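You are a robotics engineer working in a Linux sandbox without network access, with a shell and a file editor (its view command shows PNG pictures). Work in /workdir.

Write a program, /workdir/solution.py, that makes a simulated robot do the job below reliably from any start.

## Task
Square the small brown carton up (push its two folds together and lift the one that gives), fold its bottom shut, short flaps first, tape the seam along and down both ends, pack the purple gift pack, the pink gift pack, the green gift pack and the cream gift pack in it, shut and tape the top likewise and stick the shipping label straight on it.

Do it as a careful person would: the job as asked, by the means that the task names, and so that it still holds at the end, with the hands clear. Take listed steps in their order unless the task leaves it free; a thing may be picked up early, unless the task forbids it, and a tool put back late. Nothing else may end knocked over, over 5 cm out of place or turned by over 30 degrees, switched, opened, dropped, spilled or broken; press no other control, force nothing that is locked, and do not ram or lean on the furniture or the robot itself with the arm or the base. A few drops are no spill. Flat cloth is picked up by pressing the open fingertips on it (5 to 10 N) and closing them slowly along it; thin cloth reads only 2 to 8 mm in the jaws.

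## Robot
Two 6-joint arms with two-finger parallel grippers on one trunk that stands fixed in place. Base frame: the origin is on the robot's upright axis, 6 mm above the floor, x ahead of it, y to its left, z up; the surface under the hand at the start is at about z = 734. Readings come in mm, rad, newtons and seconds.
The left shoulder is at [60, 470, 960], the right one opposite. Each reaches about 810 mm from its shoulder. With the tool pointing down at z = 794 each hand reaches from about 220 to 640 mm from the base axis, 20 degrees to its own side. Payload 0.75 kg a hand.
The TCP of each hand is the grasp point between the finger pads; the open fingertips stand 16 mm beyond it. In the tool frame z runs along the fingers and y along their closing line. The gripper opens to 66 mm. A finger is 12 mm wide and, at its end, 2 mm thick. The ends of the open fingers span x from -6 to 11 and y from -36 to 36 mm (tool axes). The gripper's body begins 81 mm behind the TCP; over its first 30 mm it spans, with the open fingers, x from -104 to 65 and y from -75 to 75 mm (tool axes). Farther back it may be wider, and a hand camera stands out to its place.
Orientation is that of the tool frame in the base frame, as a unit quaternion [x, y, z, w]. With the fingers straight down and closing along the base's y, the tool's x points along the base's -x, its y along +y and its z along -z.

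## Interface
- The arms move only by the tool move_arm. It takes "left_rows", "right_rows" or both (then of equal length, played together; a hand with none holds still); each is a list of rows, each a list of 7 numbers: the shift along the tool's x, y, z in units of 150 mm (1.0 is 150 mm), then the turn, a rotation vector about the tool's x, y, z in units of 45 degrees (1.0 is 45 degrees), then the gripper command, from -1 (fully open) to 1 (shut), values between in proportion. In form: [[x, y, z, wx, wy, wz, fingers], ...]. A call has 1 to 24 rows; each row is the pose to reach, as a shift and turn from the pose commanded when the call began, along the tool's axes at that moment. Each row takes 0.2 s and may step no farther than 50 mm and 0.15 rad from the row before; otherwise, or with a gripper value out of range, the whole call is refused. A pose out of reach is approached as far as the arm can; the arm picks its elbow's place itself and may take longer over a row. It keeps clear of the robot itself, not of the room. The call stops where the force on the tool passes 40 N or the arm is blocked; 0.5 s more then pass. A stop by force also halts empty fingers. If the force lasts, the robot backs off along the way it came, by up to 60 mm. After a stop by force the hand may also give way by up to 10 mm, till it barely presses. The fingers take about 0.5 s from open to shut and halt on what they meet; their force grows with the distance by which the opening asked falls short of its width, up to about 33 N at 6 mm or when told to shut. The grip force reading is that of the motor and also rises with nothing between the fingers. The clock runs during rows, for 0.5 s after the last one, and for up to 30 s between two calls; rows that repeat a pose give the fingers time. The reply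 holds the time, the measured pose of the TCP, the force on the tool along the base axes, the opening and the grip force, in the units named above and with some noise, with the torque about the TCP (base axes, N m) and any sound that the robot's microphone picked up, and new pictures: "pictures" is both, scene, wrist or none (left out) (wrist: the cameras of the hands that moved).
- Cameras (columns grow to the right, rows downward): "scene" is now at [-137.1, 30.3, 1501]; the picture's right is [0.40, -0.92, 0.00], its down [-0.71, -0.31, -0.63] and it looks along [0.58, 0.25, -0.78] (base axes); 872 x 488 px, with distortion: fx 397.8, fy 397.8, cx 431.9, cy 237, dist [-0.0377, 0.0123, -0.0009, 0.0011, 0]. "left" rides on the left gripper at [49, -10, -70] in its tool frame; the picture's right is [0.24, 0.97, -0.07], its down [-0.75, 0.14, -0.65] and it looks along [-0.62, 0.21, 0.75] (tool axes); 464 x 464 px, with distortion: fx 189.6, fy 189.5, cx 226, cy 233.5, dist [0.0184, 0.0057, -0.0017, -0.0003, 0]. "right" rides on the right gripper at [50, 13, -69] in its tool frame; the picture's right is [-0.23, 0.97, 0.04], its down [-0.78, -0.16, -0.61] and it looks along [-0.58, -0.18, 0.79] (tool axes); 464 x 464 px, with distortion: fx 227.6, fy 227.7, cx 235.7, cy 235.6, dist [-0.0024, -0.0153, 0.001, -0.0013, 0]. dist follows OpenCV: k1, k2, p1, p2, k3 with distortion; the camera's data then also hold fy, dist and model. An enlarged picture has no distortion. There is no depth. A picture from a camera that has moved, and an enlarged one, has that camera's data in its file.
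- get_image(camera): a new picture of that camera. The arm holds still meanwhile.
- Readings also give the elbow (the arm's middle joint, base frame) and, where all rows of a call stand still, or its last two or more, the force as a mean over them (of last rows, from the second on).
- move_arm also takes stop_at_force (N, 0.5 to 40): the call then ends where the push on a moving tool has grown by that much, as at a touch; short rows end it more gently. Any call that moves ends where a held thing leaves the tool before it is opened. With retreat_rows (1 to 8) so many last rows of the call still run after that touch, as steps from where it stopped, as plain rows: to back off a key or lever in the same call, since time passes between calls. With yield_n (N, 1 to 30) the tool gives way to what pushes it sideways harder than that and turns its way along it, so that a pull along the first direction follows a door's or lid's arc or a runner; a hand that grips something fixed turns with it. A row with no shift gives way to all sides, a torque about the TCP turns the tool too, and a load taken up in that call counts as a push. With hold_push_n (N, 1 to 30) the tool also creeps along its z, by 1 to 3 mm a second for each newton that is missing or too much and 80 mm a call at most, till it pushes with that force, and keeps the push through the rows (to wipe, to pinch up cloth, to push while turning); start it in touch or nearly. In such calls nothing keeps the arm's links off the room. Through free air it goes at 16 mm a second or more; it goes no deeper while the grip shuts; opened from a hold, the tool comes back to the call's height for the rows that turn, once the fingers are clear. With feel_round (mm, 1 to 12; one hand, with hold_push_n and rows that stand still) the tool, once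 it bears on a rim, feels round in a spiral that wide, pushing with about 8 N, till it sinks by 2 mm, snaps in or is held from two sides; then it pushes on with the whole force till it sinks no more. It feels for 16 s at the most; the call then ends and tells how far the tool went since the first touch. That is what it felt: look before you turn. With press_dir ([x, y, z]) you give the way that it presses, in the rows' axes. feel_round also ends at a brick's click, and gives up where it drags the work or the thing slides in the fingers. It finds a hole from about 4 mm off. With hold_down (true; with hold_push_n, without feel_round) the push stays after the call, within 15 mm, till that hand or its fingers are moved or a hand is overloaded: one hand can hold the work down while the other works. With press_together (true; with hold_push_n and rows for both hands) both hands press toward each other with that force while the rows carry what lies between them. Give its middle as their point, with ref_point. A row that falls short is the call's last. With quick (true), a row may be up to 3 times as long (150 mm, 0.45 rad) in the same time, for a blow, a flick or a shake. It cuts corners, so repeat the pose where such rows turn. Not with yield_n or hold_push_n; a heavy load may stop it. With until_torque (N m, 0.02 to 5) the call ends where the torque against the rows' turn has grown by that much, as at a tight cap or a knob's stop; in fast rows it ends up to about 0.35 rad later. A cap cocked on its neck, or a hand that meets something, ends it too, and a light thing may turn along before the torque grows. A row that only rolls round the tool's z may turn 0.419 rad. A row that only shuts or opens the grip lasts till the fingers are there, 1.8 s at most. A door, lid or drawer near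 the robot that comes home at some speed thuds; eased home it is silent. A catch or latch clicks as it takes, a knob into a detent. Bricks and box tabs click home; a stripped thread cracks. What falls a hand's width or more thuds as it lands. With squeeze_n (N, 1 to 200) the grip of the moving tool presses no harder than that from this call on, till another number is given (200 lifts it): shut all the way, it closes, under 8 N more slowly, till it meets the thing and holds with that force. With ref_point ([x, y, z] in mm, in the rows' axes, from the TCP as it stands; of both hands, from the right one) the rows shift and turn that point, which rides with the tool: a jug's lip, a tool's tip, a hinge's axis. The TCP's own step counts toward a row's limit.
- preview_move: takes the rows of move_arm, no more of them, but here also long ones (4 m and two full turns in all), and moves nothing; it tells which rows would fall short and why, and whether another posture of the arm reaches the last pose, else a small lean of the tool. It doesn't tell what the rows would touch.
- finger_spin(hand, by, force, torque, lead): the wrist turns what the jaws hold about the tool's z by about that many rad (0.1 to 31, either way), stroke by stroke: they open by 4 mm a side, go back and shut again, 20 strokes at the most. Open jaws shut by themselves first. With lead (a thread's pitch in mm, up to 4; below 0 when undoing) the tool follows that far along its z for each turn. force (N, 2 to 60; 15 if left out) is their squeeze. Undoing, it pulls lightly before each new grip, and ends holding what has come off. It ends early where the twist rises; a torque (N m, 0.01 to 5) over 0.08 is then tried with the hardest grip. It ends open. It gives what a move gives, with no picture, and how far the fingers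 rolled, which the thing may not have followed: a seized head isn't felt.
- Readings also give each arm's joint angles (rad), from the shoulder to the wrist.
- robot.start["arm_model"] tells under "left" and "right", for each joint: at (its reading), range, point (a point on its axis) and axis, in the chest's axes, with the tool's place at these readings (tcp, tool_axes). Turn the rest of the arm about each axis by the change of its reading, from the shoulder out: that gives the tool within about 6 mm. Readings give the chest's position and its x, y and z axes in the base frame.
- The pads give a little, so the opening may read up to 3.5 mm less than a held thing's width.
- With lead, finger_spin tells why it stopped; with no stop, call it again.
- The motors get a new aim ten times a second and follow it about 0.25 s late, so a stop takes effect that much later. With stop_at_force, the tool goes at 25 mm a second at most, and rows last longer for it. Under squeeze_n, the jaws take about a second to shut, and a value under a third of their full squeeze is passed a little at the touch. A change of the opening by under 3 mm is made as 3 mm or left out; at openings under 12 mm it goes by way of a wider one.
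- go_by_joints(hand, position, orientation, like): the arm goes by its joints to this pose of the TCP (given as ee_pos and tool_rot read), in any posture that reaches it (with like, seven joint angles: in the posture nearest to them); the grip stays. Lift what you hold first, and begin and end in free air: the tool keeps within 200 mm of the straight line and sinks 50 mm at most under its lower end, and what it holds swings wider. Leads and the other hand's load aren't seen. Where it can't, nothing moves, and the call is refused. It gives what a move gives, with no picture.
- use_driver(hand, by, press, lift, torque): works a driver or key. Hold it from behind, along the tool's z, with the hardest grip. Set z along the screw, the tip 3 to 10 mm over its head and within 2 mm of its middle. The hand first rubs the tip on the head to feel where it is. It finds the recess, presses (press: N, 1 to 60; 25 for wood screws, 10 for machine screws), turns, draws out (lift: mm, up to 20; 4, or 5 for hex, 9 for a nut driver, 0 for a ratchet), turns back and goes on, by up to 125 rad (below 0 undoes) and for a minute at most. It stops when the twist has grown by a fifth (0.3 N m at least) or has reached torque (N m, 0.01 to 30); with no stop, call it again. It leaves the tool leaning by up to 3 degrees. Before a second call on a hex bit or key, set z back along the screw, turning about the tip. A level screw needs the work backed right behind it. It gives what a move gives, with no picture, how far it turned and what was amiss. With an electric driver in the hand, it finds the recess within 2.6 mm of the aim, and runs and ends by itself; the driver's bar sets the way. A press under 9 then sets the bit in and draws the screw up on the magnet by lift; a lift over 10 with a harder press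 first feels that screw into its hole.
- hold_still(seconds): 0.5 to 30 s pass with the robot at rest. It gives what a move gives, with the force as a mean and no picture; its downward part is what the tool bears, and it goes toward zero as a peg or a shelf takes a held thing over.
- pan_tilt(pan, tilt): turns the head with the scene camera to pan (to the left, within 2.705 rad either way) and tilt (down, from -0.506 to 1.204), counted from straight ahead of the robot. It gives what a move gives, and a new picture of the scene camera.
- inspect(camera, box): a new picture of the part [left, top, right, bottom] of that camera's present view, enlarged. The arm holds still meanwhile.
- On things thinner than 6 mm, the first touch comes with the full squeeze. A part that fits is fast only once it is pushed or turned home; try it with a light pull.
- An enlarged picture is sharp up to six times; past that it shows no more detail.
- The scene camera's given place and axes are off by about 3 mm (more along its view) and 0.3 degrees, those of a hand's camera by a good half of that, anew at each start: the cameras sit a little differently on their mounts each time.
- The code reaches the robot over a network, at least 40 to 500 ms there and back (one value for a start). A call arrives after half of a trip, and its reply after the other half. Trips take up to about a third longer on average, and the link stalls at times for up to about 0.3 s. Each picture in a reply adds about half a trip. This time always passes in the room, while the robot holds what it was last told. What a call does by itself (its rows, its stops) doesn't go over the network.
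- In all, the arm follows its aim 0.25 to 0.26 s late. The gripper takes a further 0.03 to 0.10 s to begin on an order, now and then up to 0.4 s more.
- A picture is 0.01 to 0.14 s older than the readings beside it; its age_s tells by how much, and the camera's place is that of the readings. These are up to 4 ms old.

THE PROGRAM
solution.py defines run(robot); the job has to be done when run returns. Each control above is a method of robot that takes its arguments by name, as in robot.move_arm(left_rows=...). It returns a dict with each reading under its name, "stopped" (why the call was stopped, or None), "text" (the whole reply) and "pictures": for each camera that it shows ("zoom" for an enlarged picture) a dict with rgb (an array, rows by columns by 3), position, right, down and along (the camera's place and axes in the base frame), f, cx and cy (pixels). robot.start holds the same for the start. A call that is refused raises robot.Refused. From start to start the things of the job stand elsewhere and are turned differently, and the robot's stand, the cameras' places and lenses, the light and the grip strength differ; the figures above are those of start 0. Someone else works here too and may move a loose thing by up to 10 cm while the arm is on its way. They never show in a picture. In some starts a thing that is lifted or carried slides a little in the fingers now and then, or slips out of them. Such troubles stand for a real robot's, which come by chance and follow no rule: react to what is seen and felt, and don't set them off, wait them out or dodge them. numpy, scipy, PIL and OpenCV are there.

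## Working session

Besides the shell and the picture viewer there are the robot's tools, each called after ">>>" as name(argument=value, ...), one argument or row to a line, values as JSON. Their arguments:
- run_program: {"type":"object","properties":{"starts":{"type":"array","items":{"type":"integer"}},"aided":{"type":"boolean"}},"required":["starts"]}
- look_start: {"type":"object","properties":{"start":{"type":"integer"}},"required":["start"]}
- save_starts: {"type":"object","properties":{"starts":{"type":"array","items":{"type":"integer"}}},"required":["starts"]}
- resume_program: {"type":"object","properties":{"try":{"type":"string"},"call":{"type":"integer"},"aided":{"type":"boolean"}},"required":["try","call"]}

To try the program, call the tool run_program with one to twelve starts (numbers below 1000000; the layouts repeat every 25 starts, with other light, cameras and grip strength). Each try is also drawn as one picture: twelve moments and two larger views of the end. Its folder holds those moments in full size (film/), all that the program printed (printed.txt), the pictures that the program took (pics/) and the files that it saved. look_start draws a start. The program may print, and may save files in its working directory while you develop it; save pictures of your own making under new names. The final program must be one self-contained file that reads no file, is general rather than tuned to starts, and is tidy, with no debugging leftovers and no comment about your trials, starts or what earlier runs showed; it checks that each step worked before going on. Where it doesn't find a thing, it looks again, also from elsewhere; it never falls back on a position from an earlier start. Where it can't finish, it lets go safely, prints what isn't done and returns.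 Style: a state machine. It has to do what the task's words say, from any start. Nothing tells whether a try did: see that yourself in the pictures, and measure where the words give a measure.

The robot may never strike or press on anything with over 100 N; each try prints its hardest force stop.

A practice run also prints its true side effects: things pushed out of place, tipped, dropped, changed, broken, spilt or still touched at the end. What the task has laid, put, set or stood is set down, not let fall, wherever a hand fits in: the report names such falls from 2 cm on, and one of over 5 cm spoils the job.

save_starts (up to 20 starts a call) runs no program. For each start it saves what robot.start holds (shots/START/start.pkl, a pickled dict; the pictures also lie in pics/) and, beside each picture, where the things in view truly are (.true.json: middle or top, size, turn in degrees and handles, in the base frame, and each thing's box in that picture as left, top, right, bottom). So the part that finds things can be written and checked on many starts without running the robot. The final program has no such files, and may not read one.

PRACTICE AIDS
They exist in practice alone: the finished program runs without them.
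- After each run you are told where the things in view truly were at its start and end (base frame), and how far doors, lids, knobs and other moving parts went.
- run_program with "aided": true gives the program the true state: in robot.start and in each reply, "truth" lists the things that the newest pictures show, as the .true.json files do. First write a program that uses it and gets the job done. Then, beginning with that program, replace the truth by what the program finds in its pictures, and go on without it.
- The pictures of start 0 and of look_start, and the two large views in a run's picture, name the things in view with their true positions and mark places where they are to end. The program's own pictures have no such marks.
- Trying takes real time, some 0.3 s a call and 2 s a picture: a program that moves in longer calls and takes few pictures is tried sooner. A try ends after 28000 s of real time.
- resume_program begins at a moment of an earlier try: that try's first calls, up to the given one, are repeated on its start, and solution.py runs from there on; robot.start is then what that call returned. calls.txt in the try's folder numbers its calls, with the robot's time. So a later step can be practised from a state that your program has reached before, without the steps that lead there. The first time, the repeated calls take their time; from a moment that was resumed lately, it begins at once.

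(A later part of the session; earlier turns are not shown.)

```bash
cd /workdir && cat dev/h.py && cat dev/x.py
```

```text
"""development harness: loads src/*.py into one namespace and adds logging and resuming"""
import sys,os,glob,pickle,json
from PIL import Image
for _f in sorted(glob.glob('/workdir/src/*.py')): exec(compile(open(_f).read(),_f,'exec'))
from lib import proj,ray,hit,load
np.set_printoptions(precision=1,suppress=True,linewidth=200)
I=lambda x:str(np.round(x).astype(int).tolist()).replace(' ','')
class Dev(Rig):
    def __init__(s,robot,resume=None):
        sys.stdout=open('out.txt','w',buffering=1); os.makedirs('my',exist_ok=True); s.full=open('full.txt','w',buffering=1)
        s.n=0; s.T={}; s.new=[]; s.m={}; s.log={}; s.robot=robot
        if resume:
            s.log=pickle.load(open(glob.glob(f'/workdir/runs/{resume[0]}*/log.pkl')[0],'rb')); s.n=resume[1]
            s.log={k:v for k,v in s.log.items() if k<=s.n}; s.__dict__.update(pickle.loads(s.log[s.n]))
        else: Rig.__init__(s,robot)
        for t in robot.start.get('truth') or []: s.T[t['name']]=t
    def save(s):
        d={k:v for k,v in s.__dict__.items() if k not in('robot','log','full','n')}
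        d['scene']={k:(v if k!='rgb' else np.broadcast_to(np.uint8(0),v.shape)[:,:,:0]) for k,v in s.scene.items()}
        s.log[s.n]=pickle.dumps(d)
    def end(s): s.save(); pickle.dump(s.log,open('log.pkl','wb'))
    def line(s,a):
        return f"{a.side[0]} p{I(a.pose.p)} e{I(a.reading.p-a.command.p)} F{I(a.force)} w{a.width} q{I(np.degrees(a.joints))}"
    def call(s,name,**k):
        s.save(); r=Rig.call(s,name,**k); s.n+=1
        for n,c in r.get('pictures',{}).items():
            Image.fromarray(c['rgb']).save(f'my/{s.n:03d}_{n}.png',compress_level=1)
            json.dump({**{a:(b.tolist() if hasattr(b,'tolist') else b) for a,b in c.items() if a!='rgb'},'arms':{a.side:dict(p=a.reading.p.tolist(),R=a.reading.R.tolist(),q=a.joints.tolist(),w=a.width) for a in s.arms.values()},'truth':{t['name']:t for t in r.get('truth') or []}},open(f'my/{s.n:03d}_{n}.json','w'))
        if r.get('pictures'): s.new=r.get('truth') or []
        for t in s.new: s.T[t['name']]=t
        print(f"#{s.n} t={r.get('time_s')} {name}",*[s.line(a) for a in s.arms.values() if a.side+'_rows' in k or k.get('hand')==a.side],file=s.full)
        if name not in('inspect','get_image'):
            ex=[l[:200] for l in r['text'].split('\n') if not l.startswith(('time_s','left_','right_','chest','head pan','left joints allow','right joints allow','stops so far'))]
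            if ex:
                print('   !!',ex,file=s.full)
                if not('stop_at_force' in k and len(ex)==1): print(f'#{s.n}   !!',ex)
        return r
    def show(s,tag='',*arms): print(f'#{s.n} {tag}',' | '.join(s.line(a) for a in arms or s.arms.values()))
    def snap(s,P,half=200,key='carton'):
        c=s.scene; u=proj(c,P); h=half*c['f']/np.linalg.norm(np.asarray(P)-c['position']); H,W=c['rgb'].shape[:2]
        z=s.call('inspect',camera='scene',box=[max(0,int(u[0]-h)),max(0,int(u[1]-h)),min(W-1,int(u[0]+h)),min(H-1,int(u[1]+h))])['pictures']['zoom']
        s.truth(key); return z
    def pic(s,camera): return s.call('get_image',camera=camera)['pictures'][camera]
    def truth(s,key='carton'):
        o=[]
        for t in s.new:
            if any(k in t['name'] for k in key.split('|')) and 'leaflet' not in t['name']:
                n=t['name'].replace('small brown carton','').strip()
                if 'now' in t: o.append(f"{''.join(w[0] for w in n.split())}={t['now']:.0f}")
                elif n!='inside': o.insert(0,f"[{n} {I(t.get('centre',t.get('top')))} yaw {t.get('yaw')} tilt {t.get('tilt')}]")
        if o: print(f'#{s.n} TRUTH',' '.join(sorted(o)))
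def dev(f,resume=None):
    def run(robot):
        s=Dev(robot,resume)
        try: f(s)
        except Exception:
            import traceback; print(traceback.format_exc()[-1500:])
        s.end()
    return run
def corners(s):
    """upright, bottom up: folds A,B,C,D at wall mid height, from the truth"""
    t=s.T['small brown carton']; c=vec(*t['centre']); u=-turn(Z,t['yaw'])@X; n=np.cross(u,Z)
    th=[t['now'] if 'back' not in t['name'] else 180-t['now'] for t in s.new if t['name'].endswith('wall')][0]
    e=170*(-u*cos(th)+n*sin(th)); A=c+120*u; B=c-120*u
    return A,B,B+e,A+e,th
def draw(view,blocks,rgb,col=(0,255,0),sc=1):
    im=rgb if rgb.shape[1]!=view.size[0] else cv2.resize(rgb,None,fx=sc,fy=sc)
    o=Outline(view,blocks,12.)
    for a,b in (view.pixels(o.of(blocks))+.5)*sc-.5:
        b=(a+b)/2; cv2.line(im,tuple(int(v*16) for v in a),tuple(int(v*16) for v in b),col,1,cv2.LINE_AA,4)
    return im
def tile(ims,cols,path='/workdir/v/a.png',sc=1):
    h=max(i.shape[0] for i in ims); w=max(i.shape[1] for i in ims); o=np.zeros((h*((len(ims)-1)//cols+1),w*cols,3),np.uint8)
    for k,i in enumerate(ims): o[k//cols*h:k//cols*h+i.shape[0],k%cols*w:k%cols*w+i.shape[1]]=i
    Image.fromarray(cv2.resize(o,None,fx=sc,fy=sc,interpolation=cv2.INTER_AREA)).save(path)
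"""experiment helpers"""
from h import *
TIP=(0,0,16)
def wall(F,k,th=90,z=None):
    """hinge frame of wall k: x along, y inward, z up"""
    e=vec(sin(th),-cos(th),0); nl=np.cross(e,Z)
    p,y,h={'l':(120*Y,nl,47),'r':(-120*Y,-nl,47),'f':(-85*e,X,50.5),'b':(85*e,-X,50.5)}[k]
    return F@Pose(p-2*y+Z*h,aim(Z,y=y))
def pinch(W,along,up,lean=0,sg=1):
    return W@Pose.placing(TIP,vec(along,0,up),aim(-Z*cos(lean)+X*sin(lean),x=X*sg))
def push(W,ph,r=60,along=0,t=None,sg=1):
    t=float(np.interp(ph,[0,90,130],[45,15,0])) if t is None else t
    return W@Pose.placing((5*sg,0,16),X*along+r*(Y*sin(ph)+Z*cos(ph))+2*(-Y*cos(ph)+Z*sin(ph)),aim(-Z*cos(t)+Y*sin(t),x=Y*sg))
def frame(s):
    if type(s.robot).__name__=='Fake': return s.m['F']
    A,B,C,D,th=corners(s); u=unit(A-B)
    return Pose((A+C)/2+2*np.cross(u,Z),aim(Z,y=u)),th
def many(w): return {a:[x[a] for x in w] for a in w[0]}
def opening(s):
    L,R=s.left,s.right
    t=s.T['small brown carton']; c=vec(*t['centre']); c[2]-=1.5; u=-turn(Z,t['yaw'])@X; v=np.cross(u,Z); s.m['z']=c[2]
    c=c-v*35; A=c+120*u; B=c-120*u; C=B-170*u
    def PL(p,t): return Pose.placing((-6,0,16),p,aim(-Z*cos(t)-u*sin(t),x=-u))
    def PR(p,t): return Pose.placing((0,-34,16),p,aim(-Z*cos(t)+u*sin(t),y=u))
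    pl=A+u*30; pr=C-u*20
    s.move({L:[PL(pl+Z*120,20),PL(pl+Z*15,20)],R:[PR(pr+Z*120,17),PR(pr+Z*15,17)]})
    s.touch(L,-Z*30); s.touch(R,-Z*30)
    zl=(L.pose@(-6,0,16))[2]; zr=(R.pose@(0,-34,16))[2]
    pl[2]=zl+1.5; pr[2]=zr+1.5
    s.move({L:[PL(pl,20),PL(pl-u*18,20)],R:[PR(pr,17),PR(pr+u*20,17)]},mm=5)
    for k in range(9):
        s.play({L:[L.command.shifted(-u*3)],R:[R.command.shifted(u*3+Z*(8 if k<2 else 0))]})
        if (L.force-R.force)@u>44: break
    l0,r0=L.command,R.command
    def at(th):
        k=min(1,th/30)
        return {L:l0.shifted(u*14*k), R:r0.shifted(170*(u*(1-cos(th))+Z*(sin(th)-sin(3)))-u*12*k)}
    s.play(many([at(t) for t in (5,8,11,15,20,25,30)])); s.snap(B+Z*60)
    pl=L.pose@(-6,0,16); pl[2]=zl+3
    e=lambda th:-u*cos(th)+Z*sin(th)
    s.move(many([{L:PL(pl,20+(th-30)*.15),R:PR(B+r*e(th)-u*2,t)} for th,r,t in((40,160,17),(50,155,20),(60,150,27),(70,140,35),(80,130,43),(90,125,48),(97,125,48))]),mm=15); s.show(); s.snap(B+Z*60)
    def fork(d,sl,lean):
        z=u*cos(sl)-Z*sin(sl)
        return Pose.placing(TIP,A-z*d,aim(z*cos(lean)+v*sin(lean),y=u*sin(sl)+Z*cos(sl)))
    s.move({R:[fork(300,29,0),fork(355,22,20)]},mm=12); s.show(); s.snap(B+Z*60)
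    s.move({L:[L.pose.shifted(Z*100+u*40),L.pose.shifted(Z*330+u*120)]}); s.fingers(R,SHUT); s.show('',R); s.snap(B+Z*60)
    z=u*cos(22)-Z*sin(22); K=Pose(A-z*205+v*35,aim(-v,y=z)); G=K.inverse()@R.pose
    mid=A-u*205+v*35; K1=Pose(mid+Z*200,aim(-v,y=u)); K2=Pose(mid+Z*200,aim(Z,y=u))
    s.move({R:[K1@G,K2@G]},mm=15); s.show('',R); s.snap(mid+Z*200,250)
    s.move({R:K2.shifted(-Z*65)@G},mm=8); s.snap(mid+Z*140,250); s.fingers(R,OPEN); s.move({R:R.pose.shifted(-u*90+Z*30)},mm=10); s.snap(mid+Z*140,250); s.m['F']=K2.shifted(-Z*63),29
def square(s,M):
    L,R=s.left,s.right
    F0,th=frame(s); F=Pose(M)
    def two(F,t,up): return {L:pinch(wall(F,'l',t),-12,30+up),R:pinch(wall(F,'r',t),-12,30+up,sg=-1)}
    s.move({R:R.pose.shifted(Z*120)})
    for a in (L,R): s.begin(a,[two(F0,th,80)[a],two(F,130,0)[a]])
    s.snap(M); F0,th=frame(s); s.move(two(F0,th,70),grip=-.1); s.move(two(F0,th,0),mm=15); s.move(two(F0,th,0),grip=SHUT); s.fingers(R,SHUT); s.show()
    s.move(many([two(F0,th,12),two(F0.toward(F,.5),60,12),two(F,95,12),two(F,130,12),two(F,110,12),two(F,90,12)]),mm=15)
    s.move(two(F,90,-3),mm=5); s.snap(M)
    s.move(two(F,90,0),grip=0); s.move(two(F,90,80)); s.m['F']=F,90; s.snap(M)
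def shorts(s,deep=160):
    L,R=s.left,s.right
    F,th=frame(s); W={L:wall(F,'l',th),R:wall(F,'r',th)}
    at=lambda a,r=62,up=0:{k:push(W[k],a,r).shifted(Z*up) for k in W}
    for k in W: s.begin(k,[at(-40,up=80)[k],at(0)[k],at(90)[k],at(deep)[k]])
    s.move(many([at(-40),at(-10)]),grip=OPEN)
    s.move(many([at(a) for a in (0,15,30)]),mm=8); s.snap(F.p)
    s.move(many([at(a) for a in (45,60,75,90)]),mm=8); s.show(); s.snap(F.p)
    s.move(many([at(a) for a in np.linspace(100,deep,5)]),mm=8); s.show(); s.snap(F.p)
    s.move(many([at(120),at(90),at(60),at(45,up=80)])); s.snap(F.p)
def folding(W,ph,w,along,sg,t,r=52):
    """outer finger's tip on the flap; w opening; t lean of the tool (+ = with the flap)"""
    Rm=aim(-Z*cos(t)-Y*sin(t),x=X*sg)
    return W@Pose.placing((0,sg*w/2,16),X*along+r*(Y*sin(ph)+Z*cos(ph))+2*Y+2*(-Y*cos(ph)+Z*sin(ph)),Rm)
def glide(s,a,way,**k):
    """way: (pose,width) pairs"""
    for p,w in way: 
        if not s.move({a:p},grip=1-w/33,**k): return False
    return True
def fold(s,a,W,along,sg,deep,r0=30):
    P=lambda ph,w,t,r:(folding(W,ph,max(w,4),along,sg,t,r),w)
    glide(s,a,[P(15,0,15,r0)],mm=6,rad=.05); s.snap(W.p)
    glide(s,a,[P(20,12,10,r0+3),P(26,24,3,r0+8),P(33,36,-5,r0+14),P(42,44,-12,52)],mm=6,rad=.05); s.snap(W.p)
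    s.move({a:[P(ph,44,-12,55)[0] for ph in (55,70,85,90)]},mm=8); s.show('',a); s.snap(W.p)
    if deep>90:
        s.move({a:[P(ph,44,np.interp(ph,[90,140],[-12,3]),55)[0] for ph in np.linspace(100,deep,5)]},mm=8); s.show('',a); s.snap(W.p)
        s.move({a:[P(120,44,0,55)[0],P(90,44,-10,50)[0]]})
    s.move({a:[P(50,44,-15,60)[0],P(10,44,-15,120)[0]]}); s.snap(W.p)
def poke(W,ph,r,along,t,sg=1):
    """shut fingertips on the flap's outer face"""
    return W@Pose.placing((5*sg,0,16),X*along+r*(Y*sin(ph)+Z*cos(ph))+2*Y+2*(-Y*cos(ph)+Z*sin(ph)),aim(-Z*cos(t)+Y*sin(t),x=Y*sg))
def short(s,a,deep):
    L,R=s.left,s.right; o=L if a is R else R; k=1 if a is R else -1
    F,th=frame(s); W=wall(F,a.side[0],th)
    gs=[pinch(wall(F,'f',th),-k*60,45,k*25,sg) for sg in(1,-1)]
    s.move({o:s.begin(o,*[[g.shifted(Z*80),g] for g in gs])},mm=20,grip=-.1); s.fingers(o,SHUT); s.show('',o)
    w=[poke(W,-25,75,-k*64,35).shifted(Z*60),poke(W,-20,75,-k*64,35)]+[poke(W,p,70,-k*64,35-p/6) for p in(0,20,40,55)]
    s.begin(a,w); s.snap(F.p); s.move({a:w[:2]},grip=SHUT); s.move({a:w[2:4]},mm=8); s.snap(F.p); s.move({a:w[4:]},mm=8); s.show(); s.snap(F.p)
    W=wall(F,a.side[0],90)
    s.move({a:[poke(W,70,68,-k*30,20),poke(W,85,65,0,15)]+[poke(W,p,62,0,np.interp(p,[90,130],[15,0])) for p in np.linspace(100,deep,4)]},mm=8); s.show(); s.snap(F.p)
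    s.move({a:[poke(W,100,60,0,10),poke(W,60,60,0,20),poke(W,10,150,0,20)]}); s.fingers(o,-.1); s.move({o:o.pose.shifted(Z*90)}); s.snap(F.p)
def cal1(s):
    s.right.zero=np.radians([.3,.7,-.7,-2,1.6,-1.4]); s.left.zero=np.radians([-.8,-.7,1.2,2.9,-2.5,1.5])
def square2(s,M,up=55,al=10):
    L,R=s.left,s.right
    F0,th=frame(s); F=Pose(M)
    def two(F,t,h): return {L:pinch(wall(F,'l',t),-al,up+h),R:pinch(wall(F,'r',t),al,up+h,sg=-1)}
    s.move({R:R.pose.shifted(Z*120)})
    for a in (L,R): s.begin(a,[two(F0,th,60)[a],two(F,130,0)[a]])
    s.snap(M); F0,th=frame(s); s.move(two(F0,th,50),grip=-.1); s.move(two(F0,th,0),mm=15); s.move(two(F0,th,0),grip=SHUT); s.fingers(R,SHUT); s.show(); assert 1<R.width<5
    s.move(many([two(F0,th,12),two(F0.toward(F,.5),60,12),two(F,95,12),two(F,132,12)]),mm=15); s.snap(M)
    s.move(many([two(F,110,12),two(F,92,12),two(F,92,-2)]),mm=10); s.m['F']=F,92; s.show(); s.snap(M)
def pad(s,a,W,along,sg,r=57):
    P=lambda ph,w,t=0:folding(W,ph,max(w,4),along,sg,t,r)
    for w in (14,28,44): s.move({a:P(0,w)},grip=1-w/33)
    s.snap(W.p)
    for p in (20,45,75): s.move({a:[P(q,44,-q/6) for q in (p-15,p)]},mm=8); s.show('',a); s.snap(W.p)
def state(s):
    s.call('get_image',camera='scene'); t=s.T['small brown carton']
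    th=[x['now'] if 'back' not in x['name'] else 180-x['now'] for x in s.new if x['name'].endswith('wall') and 'brown' in x['name']]
    return t,(th+[-1])[0]
def opening(s):
    L,R=s.left,s.right
    t=s.T['small brown carton']; c=vec(*t['centre']); c[2]-=1.5; u=-turn(Z,t['yaw'])@X; v=np.cross(u,Z); s.m['z']=c[2]
    c=c-v*25; A=c+120*u; C=c-290*u
    def PL(p,t=20): return Pose.placing((2,-2,16),p,aim(-Z*cos(t)-u*sin(t),y=u))
    def PR(p,t=15): return Pose.placing((2,-33,16),p,aim(-Z*cos(t)+u*sin(t),y=u))
    pl=A+u*10; pr=C-u*10; L.grip=SHUT
    s.move({L:[PL(pl+Z*120),PL(pl+Z*12)],R:[PR(pr+Z*120),PR(pr+Z*12)]})
    s.touch(L,-Z*30); s.touch(R,-Z*30)
    pl=L.pose@(2,-2,16); zr=(R.pose@(2,-33,16))[2]; print(pl[2],zr)
    s.play({L:[L.command.shifted(-Z*5)]})
    pr[2]=zr+7.5
    s.move({R:PR(pr+Z*10)}); s.move({R:PR(pr+u*6)},mm=5); s.settle({R:PR(pr+u*6)},1); s.move({R:PR(pr+u*22)},mm=5)
    for k in range(14):
        P=(L.force-R.force)@u/2
        if P>8: break
        s.play({R:[R.command.shifted(u*3)]})
    print('h',(R.pose@(2,-33,16))[2]-zr)
    A=A+u*((L.pose@(2,-2,16)-A)@u); B=A-240*u
    s.play({R:[R.command.shifted(Z*z) for z in (10,20,26)]})
    for k in range(10):
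        P=(L.force-R.force)@u/2
        if P>27: break
        s.play({L:[L.command.shifted(-u*2.5)],R:[R.command.shifted(u*2.5)]})
    s.show(); s.snap(B+Z*60)
    e=lambda th:-u*cos(th)+Z*sin(th)
    way=[PR(B+Z*3+160*e(th)-e(th+90)*2,np.interp(th,[30,90],[15,48])) for th in (12,16,20,25,30,40,50,60,70,80,90,97)]
    s.move({R:way[:5],L:[PL(pl-Z*5)]*5},mm=10); s.show(); s.snap(B+Z*60)
    s.move({R:way[5:],L:[PL(pl-Z*5,20+k) for k in range(7)]},mm=15); s.show(); s.snap(B+Z*60)
    def fork(d,sl,lean):
        z=u*cos(sl)-Z*sin(sl)
        return Pose.placing(TIP,A-z*d,aim(z*cos(lean)+v*sin(lean),y=u*sin(sl)+Z*cos(sl)))
    s.move({R:[fork(300,29,0),fork(355,22,20)]},mm=12); s.show(); s.snap(B+Z*60)
    s.move({L:[L.pose.shifted(Z*100+u*40),L.pose.shifted(Z*330+u*120)]}); s.fingers(R,SHUT); s.show('',R); s.snap(B+Z*60)
    z=u*cos(22)-Z*sin(22); K=Pose(A-z*205+v*25,aim(-v,y=z)); G=K.inverse()@R.pose
    mid=A-u*205+v*25; K1=Pose(mid+Z*200,aim(-v,y=u)); K2=Pose(mid+Z*200,aim(Z,y=u))
    s.move({R:[K1@G,K2@G]},mm=15); s.show('',R); s.snap(mid+Z*200,250)
    s.move({R:K2.shifted(-Z*65)@G},mm=8); s.fingers(R,OPEN); s.move({R:R.pose.shifted(-u*90+Z*30)},mm=10); s.snap(mid+Z*140,250); s.m['F']=K2.shifted(-Z*63),29
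def squeeze(s,tl=18,tr=12,probe=True):
    L,R=s.left,s.right
    t,_=state(s); c=vec(*t['centre']); c[2]=735.6; u=-turn(Z,t['yaw'])@X; v=np.cross(u,Z)
    c=c-v*20; A=c+120*u; C=c-290*u
    def PL(p,t=tl): return Pose.placing((2,-2,16),p,aim(-Z*cos(t)-u*sin(t),y=u))
    def PR(p,t=tr): return Pose.placing((2,2,16),p,aim(-Z*cos(t)+u*sin(t),y=u))
    pl=A+u*8; pr=C-u*8
    s.move({L:[PL(pl+Z*70),PL(pl+Z*12)],R:[PR(pr+Z*70),PR(pr+Z*12)]},grip=SHUT)
    s.touch(L,-Z*30); s.touch(R,-Z*30)
    pl=L.pose@(2,-2,16); zr=(R.pose@(2,2,16))[2]
    s.play({L:[L.command.shifted(-Z*4)]})
    pr[2]=zr+2.5
    s.move({R:[PR(pr),PR(pr+u*16)]},mm=5)
    for k in range(14):
        P=(L.force-R.force)@u/2
        if P>10: break
        s.play({R:[R.command.shifted(u*3)]})
    h=(R.pose@(2,2,16))[2]-zr; o=[]; C0=R.pose@(2,2,16); l0=L.command
    A=A+u*((L.pose@(2,-2,16)-A)@u); B=A-240*u
    s.play({R:[R.command.shifted(Z*z+u*z*.3) for z in (8,16,22,26)]})
    for k in range(10):
        P=(L.force-R.force)@u/2; t,th=state(s); o.append(f"P{P:.0f}:{th:.0f}/t{t['tilt']}")
        if th>3.5 or P>28: break
        if not s.play({L:[L.command.shifted(-u*2.5)],R:[R.command.shifted(u*2.5)]}): break
    print((tl,tr),'z %.1f %.1f'%(pl[2],zr),'hl %.1f hr %.1f'%((L.pose@(2,-2,16))[2]-pl[2],h),*o)
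    if probe or th<3.5:
        s.move({R:R.pose.shifted(-Z*12-u*5)},mm=5); s.move({L:[PL(pl+Z*5),PL(pl+Z*70)],R:[PR(pr),PR(pr+Z*70)]},mm=15); return False
    e=lambda th:-u*cos(th)+Z*sin(th)
    B=C0+170*u; r=169
    for t in (10,18,27,36,45,54,63):
        s.play({R:R.commands([PR(B+r*e(t))]),L:[L.command.toward(l0,.5)]}); f=R.force@e(t); r+=np.clip((f-9)/3,-3,4); print(t,'%.0f %.0f'%(f,r),end=' | ')
    s.snap(B+Z*60); top=B+r*e(56)
    s.move({R:[PR(B+(r-d)*e(t),17) for t,d in ((74,4),(86,14),(99,22))],L:[PL(pl-Z*3,tl+k) for k in (2,5,8)]},mm=15); s.show(); s.snap(B+Z*60)
    s.move({R:[PR(B+155*e(75)),PR(B+165*e(55)),PR(B+170*e(40)),PR(B+174*e(25)),PR(B+175*e(25)-u*40+Z*10),PR(B+175*e(25)-u*50+Z*80)]},mm=20); s.move({L:[L.pose.shifted(Z*100+u*30),L.pose.shifted(Z*300+u*100)]}); s.snap(B+Z*60)
    return state(s)[1]>22
def stand(s):
    L,R=s.left,s.right
    t,th=state(s); c=vec(*t['centre']); c[2]=735.6+3.5; u=-turn(Z,t['yaw'])@X; v=np.cross(u,Z)
    if type(s.robot).__name__=='Fake': th=29
    A=c+120*u; C=c-120*u+170*(-u*cos(th)+Z*sin(th)); z=unit(A-C); n=np.cross(v,z)
    def fork(p,sl): return Pose.placing(TIP,p-v*20,aim((u*cos(sl)-Z*sin(sl))*cos(20)+v*sin(20),y=u*sin(sl)+Z*cos(sl)))
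    zz=u*cos(20)-Z*sin(20)
    s.move({R:[fork(C-z*50+Z*35,30),fork(C+z*30+Z*10,28),fork(A-zz*368,20)]},mm=15,grip=OPEN); s.fingers(R,SHUT); s.show('',R); s.snap(c)
    K=Pose(A-zz*205,aim(-v,y=zz)); G=K.inverse()@R.pose
    mid=A-u*205; K1=Pose(mid+Z*200,aim(-v,y=u)); K2=Pose(mid+Z*200,aim(Z,y=u))
    s.move({R:[K1@G,K2@G]},mm=15); s.show('',R); s.snap(mid+Z*200,250)
    s.move({R:K2.shifted(-Z*68)@G},mm=8); s.fingers(R,OPEN); s.move({R:R.pose.shifted(-u*90+Z*30)},mm=10); s.snap(mid+Z*140,250); s.m['F']=K2.shifted(-Z*63),29
def padp(W,ph,w,along,sg,t=0,lean=0,r=57):
    Rm=turn(X,-t)@aim(-Z*cos(lean)+X*sin(lean),x=X*sg)
    return W@Pose.placing((0,sg*max(w,4)/2,16),X*along+r*(Y*sin(ph)+Z*cos(ph))+1.75*(-Y*cos(ph)+Z*sin(ph)),Rm)
G=lambda w:1-w/33
def shorts2(s,F,th=91,deep=95):
    L,R=s.left,s.right
    W={a:Carton.hinge(F,a.side,th) for a in(L,R)}; sg={L:1,R:-1}
    P=lambda ph,w,r=57:{a:padp(W[a],ph,w,-10*sg[a],sg[a],-min(ph,90)/3,-sg[a]*ph/12,r) for a in W}
    s.move(P(0,40),ease=G(40),mm=3)
    s.move(many([P(q,40) for q in np.linspace(10,deep,9)]),mm=8); s.snap(F.p)
    s.move(many([P(70,40),P(45,40),P(30,40,130)]))
def strad(F,a,ph,gam,w,lam=38,r=48,s0=54,back=0):
    k=1 if a.side=='left' else -1
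    z=vec(0,-k*sin(lam),-cos(lam)); Rm=turn(Y,-gam)@aim(z,x=Y*k)
    sy=-np.sign(Rm[0,1])
    return F@Pose.placing((5,sy*w/2,16+back),vec(85-s0,k*(120-r*sin(ph)+3.5*cos(ph)),47+r*cos(ph)+3.5*sin(ph)),Rm)
def strad(F,a,ph,gam,w,lam=52,r=48,s0=54,back=0,d=1):
    k=1 if a.side=='left' else -1
    z=vec(0,-k*sin(lam),-cos(lam)); Rm=turn(Y,d*gam)@aim(z,x=Y*k)
    sy=d*np.sign(Rm[0,1])
    return F@Pose.placing((5,sy*w/2,16+back),vec(d*(s0-85),k*(120-r*sin(ph)+3.5*cos(ph)),47+r*cos(ph)+3.5*sin(ph)),Rm)
def trap(s):
    L,R=s.left,s.right; F,th=frame(s); M=F.p
    P=lambda *x,**k:{a:strad(F,a,*x,s0=56,**k) for a in(L,R)}
    s.move({L:L.pose.shifted(Y*80),R:R.pose.shifted(-Y*80)},grip=OPEN)
    for a in(L,R): s.begin(a,[P(30,0,66,back=90)[a],P(96,0,66)[a],P(96,55,30)[a]])
    s.move(P(35,0,66),mm=15)
    s.move(many([P(p,0,66) for p in(50,65,80,97)]),mm=6)
    s.move(many([P(97,g,66,52+g/8) for g in(15,30,45,56)]),mm=6,rad=.06); s.show(); s.snap(M)
    s.move(P(97,56,30,59),ease=G(30),mm=2,rad=.06); s.show(); s.snap(M)
    s.move(P(88,50,66,59),ease=OPEN,mm=5,rad=.06)
    s.move({a:[p.shifted(Y*k*60+Z*15),p.shifted(Y*k*110+Z*60)] for (a,p),k in zip(P(88,50,66,59).items(),(1,-1))},mm=15); s.snap(M)
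def quarter(s,M):
    L,R=s.left,s.right; F,th=frame(s); F1=Pose(M,turn(Z,90))
    def grip(F,r,k): return padp(Carton.hinge(F,'back',th),0,0,30,k,0,-30,r)
    ways=[[grip(F,130,k),grip(F,50,k),grip(F.toward(F1,.5),52,k),grip(F1,50,k),grip(F1,130,k)] for k in(1,-1)]
    s.move({L:L.pose.shifted(Z*90),R:R.pose.shifted(-Y*150)}); w=s.begin(L,*ways); s.move({L:w[1]},grip=G(40),mm=15); s.fingers(L,SHUT); s.show('',L); assert 1<L.width<5
    s.move({L:w[2:4]},mm=12,rad=.08); s.snap(M); s.fingers(L,G(40)); s.move({L:w[4]}); s.snap(M); s.m['F']=F1,th
def upright(F):
    """the same carton frame, turned so that its y is nearest to the robot's -x"""
    return F if F.R[0,1]<0 else F.turned(Z,180)
def lpush(F,a,ph,r,along,lean,yaw=0,cam=1):
    k=1 if a.side=='left' else -1
    Rm=turn(Z,yaw)@aim(vec(-k*sin(lean),0,-cos(lean)),x=-Z*cam)
    return F@Pose.placing((4*cam,0,16),vec(k*(85-r*sin(ph)+3.5*cos(ph)),along,50.5+r*cos(ph)+3.5*sin(ph)),Rm)
HG=Pose.placing((2,0,16),(-38,-20,-12),aim(-Z*cos(2)+X*sin(2),y=Y))
ROLLER=vec(142,-49,0)
def gunat(p,al,yaw=0):
    """gun frame with the roller's centre at p, handle raised by al"""
    return Pose.placing(ROLLER,p,turn(Z,yaw)@aim(-Y,x=X*cos(al)-Z*sin(al)))
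def takegun(s,p):
    R=s.right; s.call('get_image',camera='scene'); t=s.T['red tape gun']; K=Pose(t['centre'],turn(Z,t['yaw'])); s.m['gun']=K
    g=K@HG; up=Pose(vec(430,-300,960),np.eye(3))@HG
    w=s.begin(R,[g.shifted(Z*110),g,g.shifted(Z*100),up,gunat(p,60)@HG]); s.move({R:g},grip=G(50),mm=15); s.settle({R:g}); s.fingers(R,SHUT); s.show('',R)
    R.load=4; s.move({R:w[2:]},mm=20,rad=.08,carrying=True); s.show('',R)
def roller(s): return s.right.pose@HG.inverse()@ROLLER
def gshow(s,tag=''):
    K=s.right.pose@HG.inverse(); print(f'#{s.n} {tag} roller{I(K@ROLLER)} al {math.degrees(math.asin(-K.R[2,0])):.0f} FR{I(s.right.force)} e{I(s.right.reading.p-s.right.command.p)} w{s.right.width} FL{I(s.left.force)}')
def gmove(s,pts,**k): return s.move({s.right:[gunat(vec(*p[:3]),p[3])@HG for p in pts]},carrying=True,**k)
def strad2(F,a,ph,r,lam,zin=-4,rs=41,back=0):
    k=1 if a.side=='left' else -1; so,h=r*sin(ph)-3.5*cos(ph),r*cos(ph)+3.5*sin(ph)
    Rm=turn(Y,math.degrees(math.asin((h-zin)/66)))@aim(vec(0,-k*sin(lam),-cos(lam)),x=Y*k)
    return F@Pose.placing((5,-np.sign(Rm[0,1])*33,16+back),vec(so-85,k*(120-rs),50.5+h),Rm)
def trap(s):
    L,R=s.left,s.right; F,th=frame(s); M=F.p
    P=lambda *x,**k:{a:strad(F,a,*x,r=41,**k) for a in(L,R)}; Q=lambda *x,**k:{a:strad2(F,a,*x,**k) for a in(L,R)}
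    s.move({L:L.pose.shifted(Y*80),R:R.pose.shifted(-Y*80)},grip=OPEN)
    for a in(L,R): s.begin(a,[P(30,0,66,back=90)[a],P(96,0,66)[a],P(96,48,30)[a]])
    s.move(P(35,0,66),mm=15)
    s.move(many([P(p,0,66) for p in(50,65,80,97)]),mm=6); s.show(); s.snap(M)
    s.move(many([P(97,g,66,52-g/4) for g in(16,32,48)]),mm=6,rad=.06); s.show(); s.snap(M)
    s.move(many([Q(30,46,41),Q(45,44,43)]),mm=4,rad=.06); s.show(); s.snap(M)
    s.move(many([Q(60,44,45,0),Q(75,46,45,2),Q(92,48,45,4)]),mm=4,rad=.06); s.show(); s.snap(M)
    s.move(many([Q(70,48,45,15),Q(45,48,45,30),Q(35,55,45,45),Q(35,55,45,45,back=90)]),mm=12); s.snap(M)
def longs(s):
    L,R=s.left,s.right; F,th=frame(s); M=F.p
    PL=lambda ph,r=62,lean=None:lpush(F,L,ph,r,40,lean or 55,0,-1)
    PR=lambda ph,r=56:lpush(F,R,ph,r,40,50)
    s.move({L:L.pose.shifted(Y*100)},grip=OPEN)
    s.begin(L,[PL(0).shifted(Y*70+Z*40),PL(0),PL(90)]); s.begin(R,[PR(20).shifted(-Y*70+Z*30),PR(20),PR(90)])
    s.move({L:PL(-8),R:PR(35)},mm=15)
    s.move({L:[PL(2),PL(8),PL(14)],R:[PR(55),PR(75),PR(93)]},mm=6); s.show(); s.snap(M)
    s.move({L:[PL(25),PL(40),PL(55)]},mm=6); s.show(); s.snap(M)
    s.move({L:[PL(70),PL(82),PL(84,80,60),PL(86,100,65),PL(93,100,65)]},mm=6)
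    s.play({L:[L.command]*6},hold_push_n=20,hold_down=True,press_dir=(L.command.R.T@-Z).tolist()); s.show()
    s.move({R:R.pose.shifted(Z*60-Y*120)}); s.snap(M)
def trap(s):
    L,R=s.left,s.right; F,th=frame(s); M=F.p
    P=lambda *x,**k:{a:strad(F,a,*x,r=44,s0=56,**k) for a in(L,R)}
    s.move({L:L.pose.shifted(Y*80),R:R.pose.shifted(-Y*80)},grip=OPEN)
    for a in(L,R): s.begin(a,[P(30,0,66,back=90)[a],P(96,0,66)[a],P(96,48,30)[a]])
    s.move(P(35,0,66),mm=15)
    s.move(many([P(p,0,66) for p in(50,65,80,97,108)]),mm=6); s.show(); s.snap(M)
    s.move(many([P(108,g,66,52-g/12) for g in(18,36,54)]),mm=6,rad=.06); s.show(); s.snap(M)
    s.move(P(108,54,40,47.5),ease=G(40),mm=2,rad=.06); s.show(); s.snap(M)
    s.move(P(108,54,16,47.5),ease=G(16),mm=2,rad=.06); s.show(); s.snap(M)
    s.move(P(95,42,66,50),ease=OPEN,mm=5,rad=.06); s.snap(M)
    s.move(many([P(76,36,66),P(76,36,66,back=100)]),mm=12); s.snap(M)
def strad2(F,a,ph,gam,w,r=44,lam=48,rs=42,back=0,slid=12):
    k=1 if a.side=='left' else -1; so,h=r*sin(ph)-3.5*cos(ph),r*cos(ph)+3.5*sin(ph)
    Rm=turn(Y,gam)@aim(vec(0,-k*sin(lam),-cos(lam)),x=Y*k)
    return F@Pose.placing((5,-np.sign(Rm[0,1])*w/2,16+back),vec(so-85+slid,k*(120-rs),50.5+h),Rm)
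def trap(s):
    L,R=s.left,s.right; F,th=frame(s); M=F.p
    P=lambda *x,**k:{a:strad(F,a,*x,r=44,s0=56,**k) for a in(L,R)}; Q=lambda *x,**k:{a:strad2(F,a,*x,**k) for a in(L,R)}
    s.move({L:L.pose.shifted(Y*80),R:R.pose.shifted(-Y*80)},grip=OPEN)
    for a in(L,R): s.begin(a,[P(30,0,66,back=90)[a],P(96,0,66)[a],P(96,48,30)[a]])
    s.move(P(35,0,66),mm=15)
    s.move(many([P(p,0,66) for p in(50,65,80,97,108)]),mm=6)
    s.move(many([P(108,g,66,52-g/12) for g in(18,36,54)]),mm=6,rad=.06)
    s.move(P(108,54,18,47.5),ease=G(18),mm=2,rad=.06); s.show(); s.snap(M)
    print([I(F.inverse()@(a.pose@(5,k*9,16))+vec(85,0,-50.5)) for a,k in((L,1),(L,-1),(R,1),(R,-1))])
    s.move(Q(72,36,34),ease=G(34),mm=3,rad=.07); s.show(); s.snap(M)
    s.move(Q(76,10,66),ease=OPEN,mm=3,rad=.07); s.show(); s.snap(M)
    s.move(Q(100,-4,66),mm=3,rad=.07); s.show(); s.snap(M)
    s.move(many([Q(70,0,66),Q(45,5,66),Q(30,5,66,55),Q(30,5,66,55,back=90)]),mm=12); s.snap(M)
def longs(s):
    L,R=s.left,s.right; F,th=frame(s); M=F.p
    PL=lambda ph,r=66,lean=None:lpush(F,L,ph,r,35,lean or 55,0,-1)
    PR=lambda ph,r=66:lpush(F,R,ph,r,35,50)
    s.move({L:L.pose.shifted(Y*100)},grip=OPEN)
    s.begin(L,[PL(0).shifted(Y*70+Z*40),PL(0),PL(90)]); s.begin(R,[PR(20).shifted(-Y*70+Z*30),PR(20),PR(90)])
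    s.move({L:PL(-8),R:PR(30)},mm=15)
    for l,r in((15,34),(32,36),(42,42),(52,52),(65,65)):
        assert s.move({L:PL(l),R:PR(r)},mm=4); s.show(); s.snap(M)
    s.move({L:[PL(72),PL(80)],R:[PR(80,60),PR(96,52)]},mm=6)
    s.move({L:[PL(84,80,60),PL(86,100,65),PL(93,100,65)]},mm=6)
    s.play({L:[L.command]*6},hold_push_n=20,hold_down=True,press_dir=(L.command.R.T@-Z).tolist()); s.show()
    s.move({R:R.pose.shifted(Z*60-Y*120)}); s.snap(M)
def trap(s):
    L,R=s.left,s.right; F,th=frame(s); M=F.p
    P=lambda *x,**k:{a:strad(F,a,*x,r=44,s0=56,**k) for a in(L,R)}
    s.move({L:L.pose.shifted(Y*80),R:R.pose.shifted(-Y*80)},grip=OPEN)
    for a in(L,R): s.begin(a,[P(30,0,66,back=90)[a],P(96,0,66)[a],P(96,48,30)[a]])
    s.move(P(35,0,66),mm=15)
    s.move(many([P(p,0,66) for p in(50,65,80,97,108)]),mm=6)
    s.move(many([P(108,g,66,52-g/12) for g in(18,36,54)]),mm=6,rad=.06)
    s.move(P(108,54,16,47.5),ease=G(16),mm=2,rad=.06); s.show(); s.snap(M)
    s.move(P(95,42,66,50),ease=OPEN,mm=5,rad=.06)
    s.move(many([P(76,36,66),P(76,36,66,back=100)]),mm=12); s.snap(M)
def bear(s,a,n=20,rows=6): s.play({a:[a.command]*rows},hold_push_n=n,hold_down=True,press_dir=(a.command.R.T@-Z).tolist())
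def flap(s,n): return [t['now'] for t in s.new if t['name'].endswith(n+' flap')][0]
def longs(s,end='bottom'):
    L,R=s.left,s.right; F,th=frame(s); M=F.p
    PL=lambda ph,r=66,lean=None:lpush(F,L,ph,r,35,lean or 55,0,-1)
    PR=lambda ph,r=66:lpush(F,R,ph,r,35,50)
    s.move({L:L.pose.shifted(Y*100)},grip=OPEN)
    s.begin(L,[PL(0).shifted(Y*70),PL(0),PL(90)]); s.begin(R,[PR(20).shifted(-Y*70+Z*30),PR(20),PR(90)])
    s.move({L:[PL(0,-14,62).shifted(Y*15),PL(0,-14,62)],R:[PR(20),PR(30)]},mm=15)
    assert s.move({R:[PR(45),PR(60),PR(75,60),PR(94,50)]},mm=5); bear(s,R); s.show(); s.snap(M); assert flap(s,'front '+end)>85
    s.move({L:[PL(0,0).shifted(Y*10),PL(-8,70)]},mm=15)
    assert s.move({L:[PL(15,70),PL(30,70),PL(45,70)]},mm=5); s.show(); s.snap(M); assert flap(s,'back '+end)>25
    s.move({L:[PL(60,70),PL(78,70),PL(84,80,60),PL(86,100,65),PL(93,100,65)]},mm=6); bear(s,L); s.show()
    s.move({R:R.pose.shifted(Z*60-Y*120)}); s.snap(M); assert flap(s,'front '+end)>85
```

```bash
cd /workdir && cat src/c_vision.py src/d_carton.py; ls tools; cat tools/o.sh tools/v.sh tools/f.sh; cat solution.py
```

```text
# ---------------------------------------------------------------- seeing

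def block(pose, size):
    """A cuboid, as the 3 x 4 matrix that maps the cube from -1 to 1 onto it."""
    return np.column_stack([pose.R * np.asarray(size) / 2, pose.p])


def level(x, y, z, yaw=0.0):
    return Pose((x, y, z), turn(Z, yaw))


class View:
    """A picture and the camera that took it."""

    OPPONENT = np.array([[0.33, 0.34, 0.33], [1.5, -1.5, 0.0], [0.5, 0.5, -1.0]], np.float32)

    def __init__(self, picture, screens=()):
        axes = np.column_stack([picture["right"], picture["down"], picture["along"]])
        self.frame = Pose(picture["position"], axes)
        self.focal = vec(picture["f"], picture.get("fy", picture["f"]))
        self.centre = vec(picture["cx"], picture["cy"])
        self.dist = np.array(picture.get("dist", np.zeros(5)), float)
        self.tones = np.log(picture["rgb"].astype(np.float32) + 12) @ self.OPPONENT.T
        self.size = vec(*self.tones.shape[1::-1])
        self.screens = list(screens)

    def pixels(self, points):
        seen = self.frame.inverse() @ points
        x, y = (np.clip(seen[..., k] / np.maximum(seen[..., 2], 1.0), -1.6, 1.6) for k in (0, 1))
        k1, k2, p1, p2, k3 = self.dist
        r = x * x + y * y
        gain = 1 + r * (k1 + r * (k2 + r * k3))
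        bent = [x * gain + 2 * p1 * x * y + p2 * (r + 2 * x * x), y * gain + 2 * p2 * x * y + p1 * (r + 2 * y * y)]
        return np.stack(bent, -1) * self.focal + self.centre

    def holds(self, pixels):
        return np.all((pixels > 4) & (pixels < self.size - 5), axis=-1)

    def scale(self, points):
        """Pixels to a millimetre at these points."""
        return self.focal[0] / np.maximum((points - self.frame.p) @ self.frame.R[:, 2], 1.0)

    def at(self, pixels, image=None):
        image = self.tones if image is None else image
        flat = pixels.reshape(-1, 2).astype(np.float32)
        padded = np.resize(flat, (len(flat) // 1024 + 1, 1024, 2))
        values = cv2.remap(image, padded, None, cv2.INTER_LINEAR, borderMode=cv2.BORDER_REPLICATE)
        return values.reshape(-1, 3)[:len(flat)].reshape(*pixels.shape[:-1], 3)

    def sees(self, points, blocks=()):
        """Which points lie in the picture with nothing in front of them."""
        free = self.holds(self.pixels(points))
        for solid in [*blocks, *self.screens]:
            back = np.linalg.inv(solid[:, :3]).T
            bound = 1 - 0.4 / np.linalg.norm(solid[:, :3], axis=0)
            start, ray = (points - solid[:, 3]) @ back, (self.frame.p - points) @ back + 1e-9
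            ends = np.stack([(-bound - start) / ray, (bound - start) / ray])
            free &= np.maximum(ends.min(0).max(-1), 0) > np.minimum(ends.max(0).min(-1), 1)
        return free

    def strips(self, segments, count):
        """Pixels along each segment, and the step of one millimetre across it."""
        ends = self.pixels(segments)
        run = ends[..., 1, :] - ends[..., 0, :] + 1e-6
        parts = (np.arange(count)[:, None] + 0.5) / count
        across = unit(run)[..., ::-1] * (1, -1) * self.scale(segments.mean(-2))[..., None]
        return ends[..., :1, :] + parts * run[..., None, :], across

    def contrast(self, segments, blurred, width):
        """From 0 to 1: how plainly the picture has an edge along each segment."""
        along, across = self.strips(segments, 3)
        side = width * across[..., None, :]
        step = np.linalg.norm((self.at(along + side, blurred) - self.at(along - side, blurred)).mean(-2), axis=-1)
        return step / (step + 0.12) * self.holds(along[..., 1, :])

    def edges(self, segments, reach):
        """For each segment the edge within `reach` mm: its pixel, the way across it and its strength."""
        along, across = self.strips(segments, 16)
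        offsets = np.linspace(-1, 1, 41) * (reach + 2 / np.linalg.norm(across, axis=-1, keepdims=True))
        profile = self.at(along[:, None] + offsets[:, :, None, None] * across[:, None, None]).mean(2)
        slope = np.linalg.norm(ndimage.gaussian_filter1d(profile, 2.0, axis=1, order=1, mode="nearest"), axis=-1)
        best = (slope * np.exp(-np.linspace(-1, 1, 41) ** 2)).argmax(1)
        rows = np.arange(len(best))
        for _ in range(4):
            near = np.clip(best[:, None] + (-1, 0, 1), 0, 40)
            best = near[rows, slope[rows[:, None], near].argmax(1)]
        step = 7 * slope[rows, best]
        return along.mean(1) + offsets[rows, best, None] * across, across, step ** 2 / (step ** 2 + 0.05 ** 2)


class Outline:
    """The pieces of some cuboids' edges that a view shows."""

    def __init__(self, view, blocks, piece=24.0):
        owners, ends = [], []
        for index, solid in enumerate(blocks):
            for axis, half in enumerate(np.linalg.norm(solid[:, :3], axis=0)):
                cuts = np.linspace(-1, 1, round(2 * half / piece) + 1)
                for a, b in zip(cuts, cuts[1:]):
                    for corner in ((-1, -1), (-1, 1), (1, -1), (1, 1)):
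                        owners.append(index)
                        ends.append([[*np.roll((end, *corner), axis), 1] for end in (a, b)])
        self.owners, self.ends = np.array(owners), np.array(ends)
        segments = self.of(blocks)
        seen = view.sees(segments.mean(1), blocks)
        sight = unit(segments.mean(1) - view.frame.p)
        seen &= np.abs((unit(segments[:, 1] - segments[:, 0]) * sight).sum(1)) < 0.95
        self.owners, self.ends = self.owners[seen], self.ends[seen]

    def of(self, blocks):
        return np.einsum("kij,kej->kei", np.array(blocks)[self.owners], self.ends)


def search(view, builds, shifts, step):
    """Score each list of cuboids at each shift by how well its edges lie on the picture's."""
    middle = builds[0][0][:, 3] + shifts.mean(0)
    blurred = cv2.GaussianBlur(view.tones, (0, 0), max(0.6, 0.35 * step * view.scale(middle)))
    scores = []
    for blocks in builds:
        segments = Outline(view, blocks, 40.0).of(blocks)
        scores.append(view.contrast(segments + shifts[:, None, None], blurred, 0.7 * step).sum(1) / (len(segments) + 4))
    return np.array(scores)


def grid(reach_x, reach_y, step):
    xs, ys = (np.arange(-round(r / step), round(r / step) + 1) * step for r in (reach_x, reach_y))
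    return np.array([(x, y, 0.0) for x in xs for y in ys])


def fit(views, build, guess, spread, reaches=(7.0, 4.0, 2.0, 1.2)):
    """Adjust the numbers that `build` turns into cuboids till their edges lie on those of the pictures.

    Gives the numbers and, for each cuboid, the share of its edges that were found."""
    numbers = guess = np.array(guess, float)
    for reach in reaches:
        blocks = build(numbers)
        outlines = [(view, Outline(view, blocks)) for view in views]
        found = [(view, line, *view.edges(line.of(blocks), reach)) for view, line in outlines if len(line.owners)]
        if not found:
            return numbers, np.zeros(len(blocks))
        weights = np.concatenate([f[4] for f in found])

        def misses(trial):
            built = build(trial)
            return np.concatenate([((view.pixels(line.of(built)).mean(1) - spot) * across).sum(1) / (across ** 2).sum(1)
                                   for view, line, spot, across, _ in found])

        def costs(trial):
            miss = misses(trial) / (0.35 * reach)
            return np.r_[np.sign(miss) * np.sqrt(weights * np.log1p(miss ** 2)), (trial - guess) / spread]

        numbers = least_squares(costs, numbers, x_scale=spread, max_nfev=8).x
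    owners = np.concatenate([f[1].owners for f in found])
    met = weights * (np.abs(misses(numbers)) < 1.0)
    return numbers, np.bincount(owners, met, len(blocks)) / (np.bincount(owners, minlength=len(blocks)) + 1)


class Carton:
    """The carton's shape. Its frame lies amid the walls, y along the long ones, z toward the upper flaps."""

    LONG, SHORT, CARD, FLAP, SLOT = 240.0, 170.0, 3.5, 86.0, 6.0
    HINGE = {"left": 47.0, "right": 47.0, "front": 50.5, "back": 50.5}

    @staticmethod
    def hinge(frame, side, corner=90.0):
        """The frame of an upper flap's crease: x along it, y inward, z up."""
        across = vec(sin(corner), -cos(corner), 0)
        sign = 1 if side in ("right", "front") else -1
        if side in ("left", "right"):
            middle, inward = -sign * Y * Carton.LONG / 2, sign * np.cross(Z, across)
        else:
            middle, inward = -sign * across * Carton.SHORT / 2, sign * X
        axes = np.column_stack([np.cross(inward, Z), inward, Z])
        return frame @ Pose(middle - inward * Carton.CARD / 2 + Z * Carton.HINGE[side], axes)

    @staticmethod
    def blocks(frame, corner=90.0, upper=(0, 0, 0, 0), lower=0.0):
        """Four walls, four upper flaps and four lower flaps, each in the order of HINGE."""
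        walls, uppers, lowers = [], [], []
        for (side, height), fold in zip(Carton.HINGE.items(), upper):
            crease = Carton.hinge(frame, side, corner)
            width = Carton.SHORT if side in ("left", "right") else Carton.LONG
            size = (width - Carton.SLOT, Carton.CARD, Carton.FLAP)
            out = Pose(Z * Carton.FLAP / 2)
            walls.append(block(crease @ Pose(-Z * height), (width, Carton.CARD, 2 * height)))
            uppers.append(block(crease @ Pose(R=turn(X, -fold)) @ out, size))
            lowers.append(block(crease @ Pose(-2 * Z * height, turn(X, 180 + lower)) @ out, size))
        return walls + uppers + lowers

    @staticmethod
    def lying(x, y, table, yaw, corner):
        """The frame of the carton as it lies on its front wall, whose middle is at x, y."""
        middle = vec(sin(corner), -cos(corner), 0) * Carton.SHORT / 2 + X * Carton.CARD
        return level(x, y, table, yaw) @ Pose(R=aim(-X, y=Y)) @ Pose(middle)

dry.py
f.sh
j.py
k.py
lay.py
mont.py
o.sh
truepose.py
v.sh
#!/bin/bash
cd /workdir; R=${R:-$(ls -d runs/*_start* | tail -1)}
if [ "$1" = q ]; then cat $R/out.txt; else sed 's/ q\[[^]]*\]//g' $R/out.txt; fi | sed 's/ [a-z][bt]f=-\?[0-3]\b//g' | sed "s/ [bl]w=[0-9]*//g"
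#!/bin/bash
# v.sh cols scale [glob...]  montage of the newest run's own pictures
cd /workdir; R=${R:-$(ls -d runs/*_start* | tail -1)}; c=$1; sc=$2; shift; shift
if [ $# = 0 ]; then f=$(ls $R/my/*.png); else f=""; for a in "$@"; do f="$f $(ls $R/my/$a*.png)"; done; fi
rm -f v/a.png; python3 tools/mont.py v/a.png $c $sc $f
#!/bin/bash
# f.sh from to : calls of the newest run
cd /workdir; R=${R:-$(ls -d runs/*_start* | tail -1)}
awk -v a=$1 -v b=$2 '/^#/{n=substr($1,2)+0} n>=a&&n<=b' $R/full.txt | grep -v -E 'inspect|get_image' | sed 's/ q\[[^]]*\]//g;s/ move_arm//;s/ t=[0-9.]*//;s/ w6[0-9.]*//g;s/(the readings.*//' | cut -c1-150
import sys; sys.path.insert(0,'/workdir/dev')
from x import *
def f(s):
    longs(s); takegun(s,vec(520,-200,980)); gshow(s); s.snap(vec(408,-55,872))
run=dev(f,('048',86))
```

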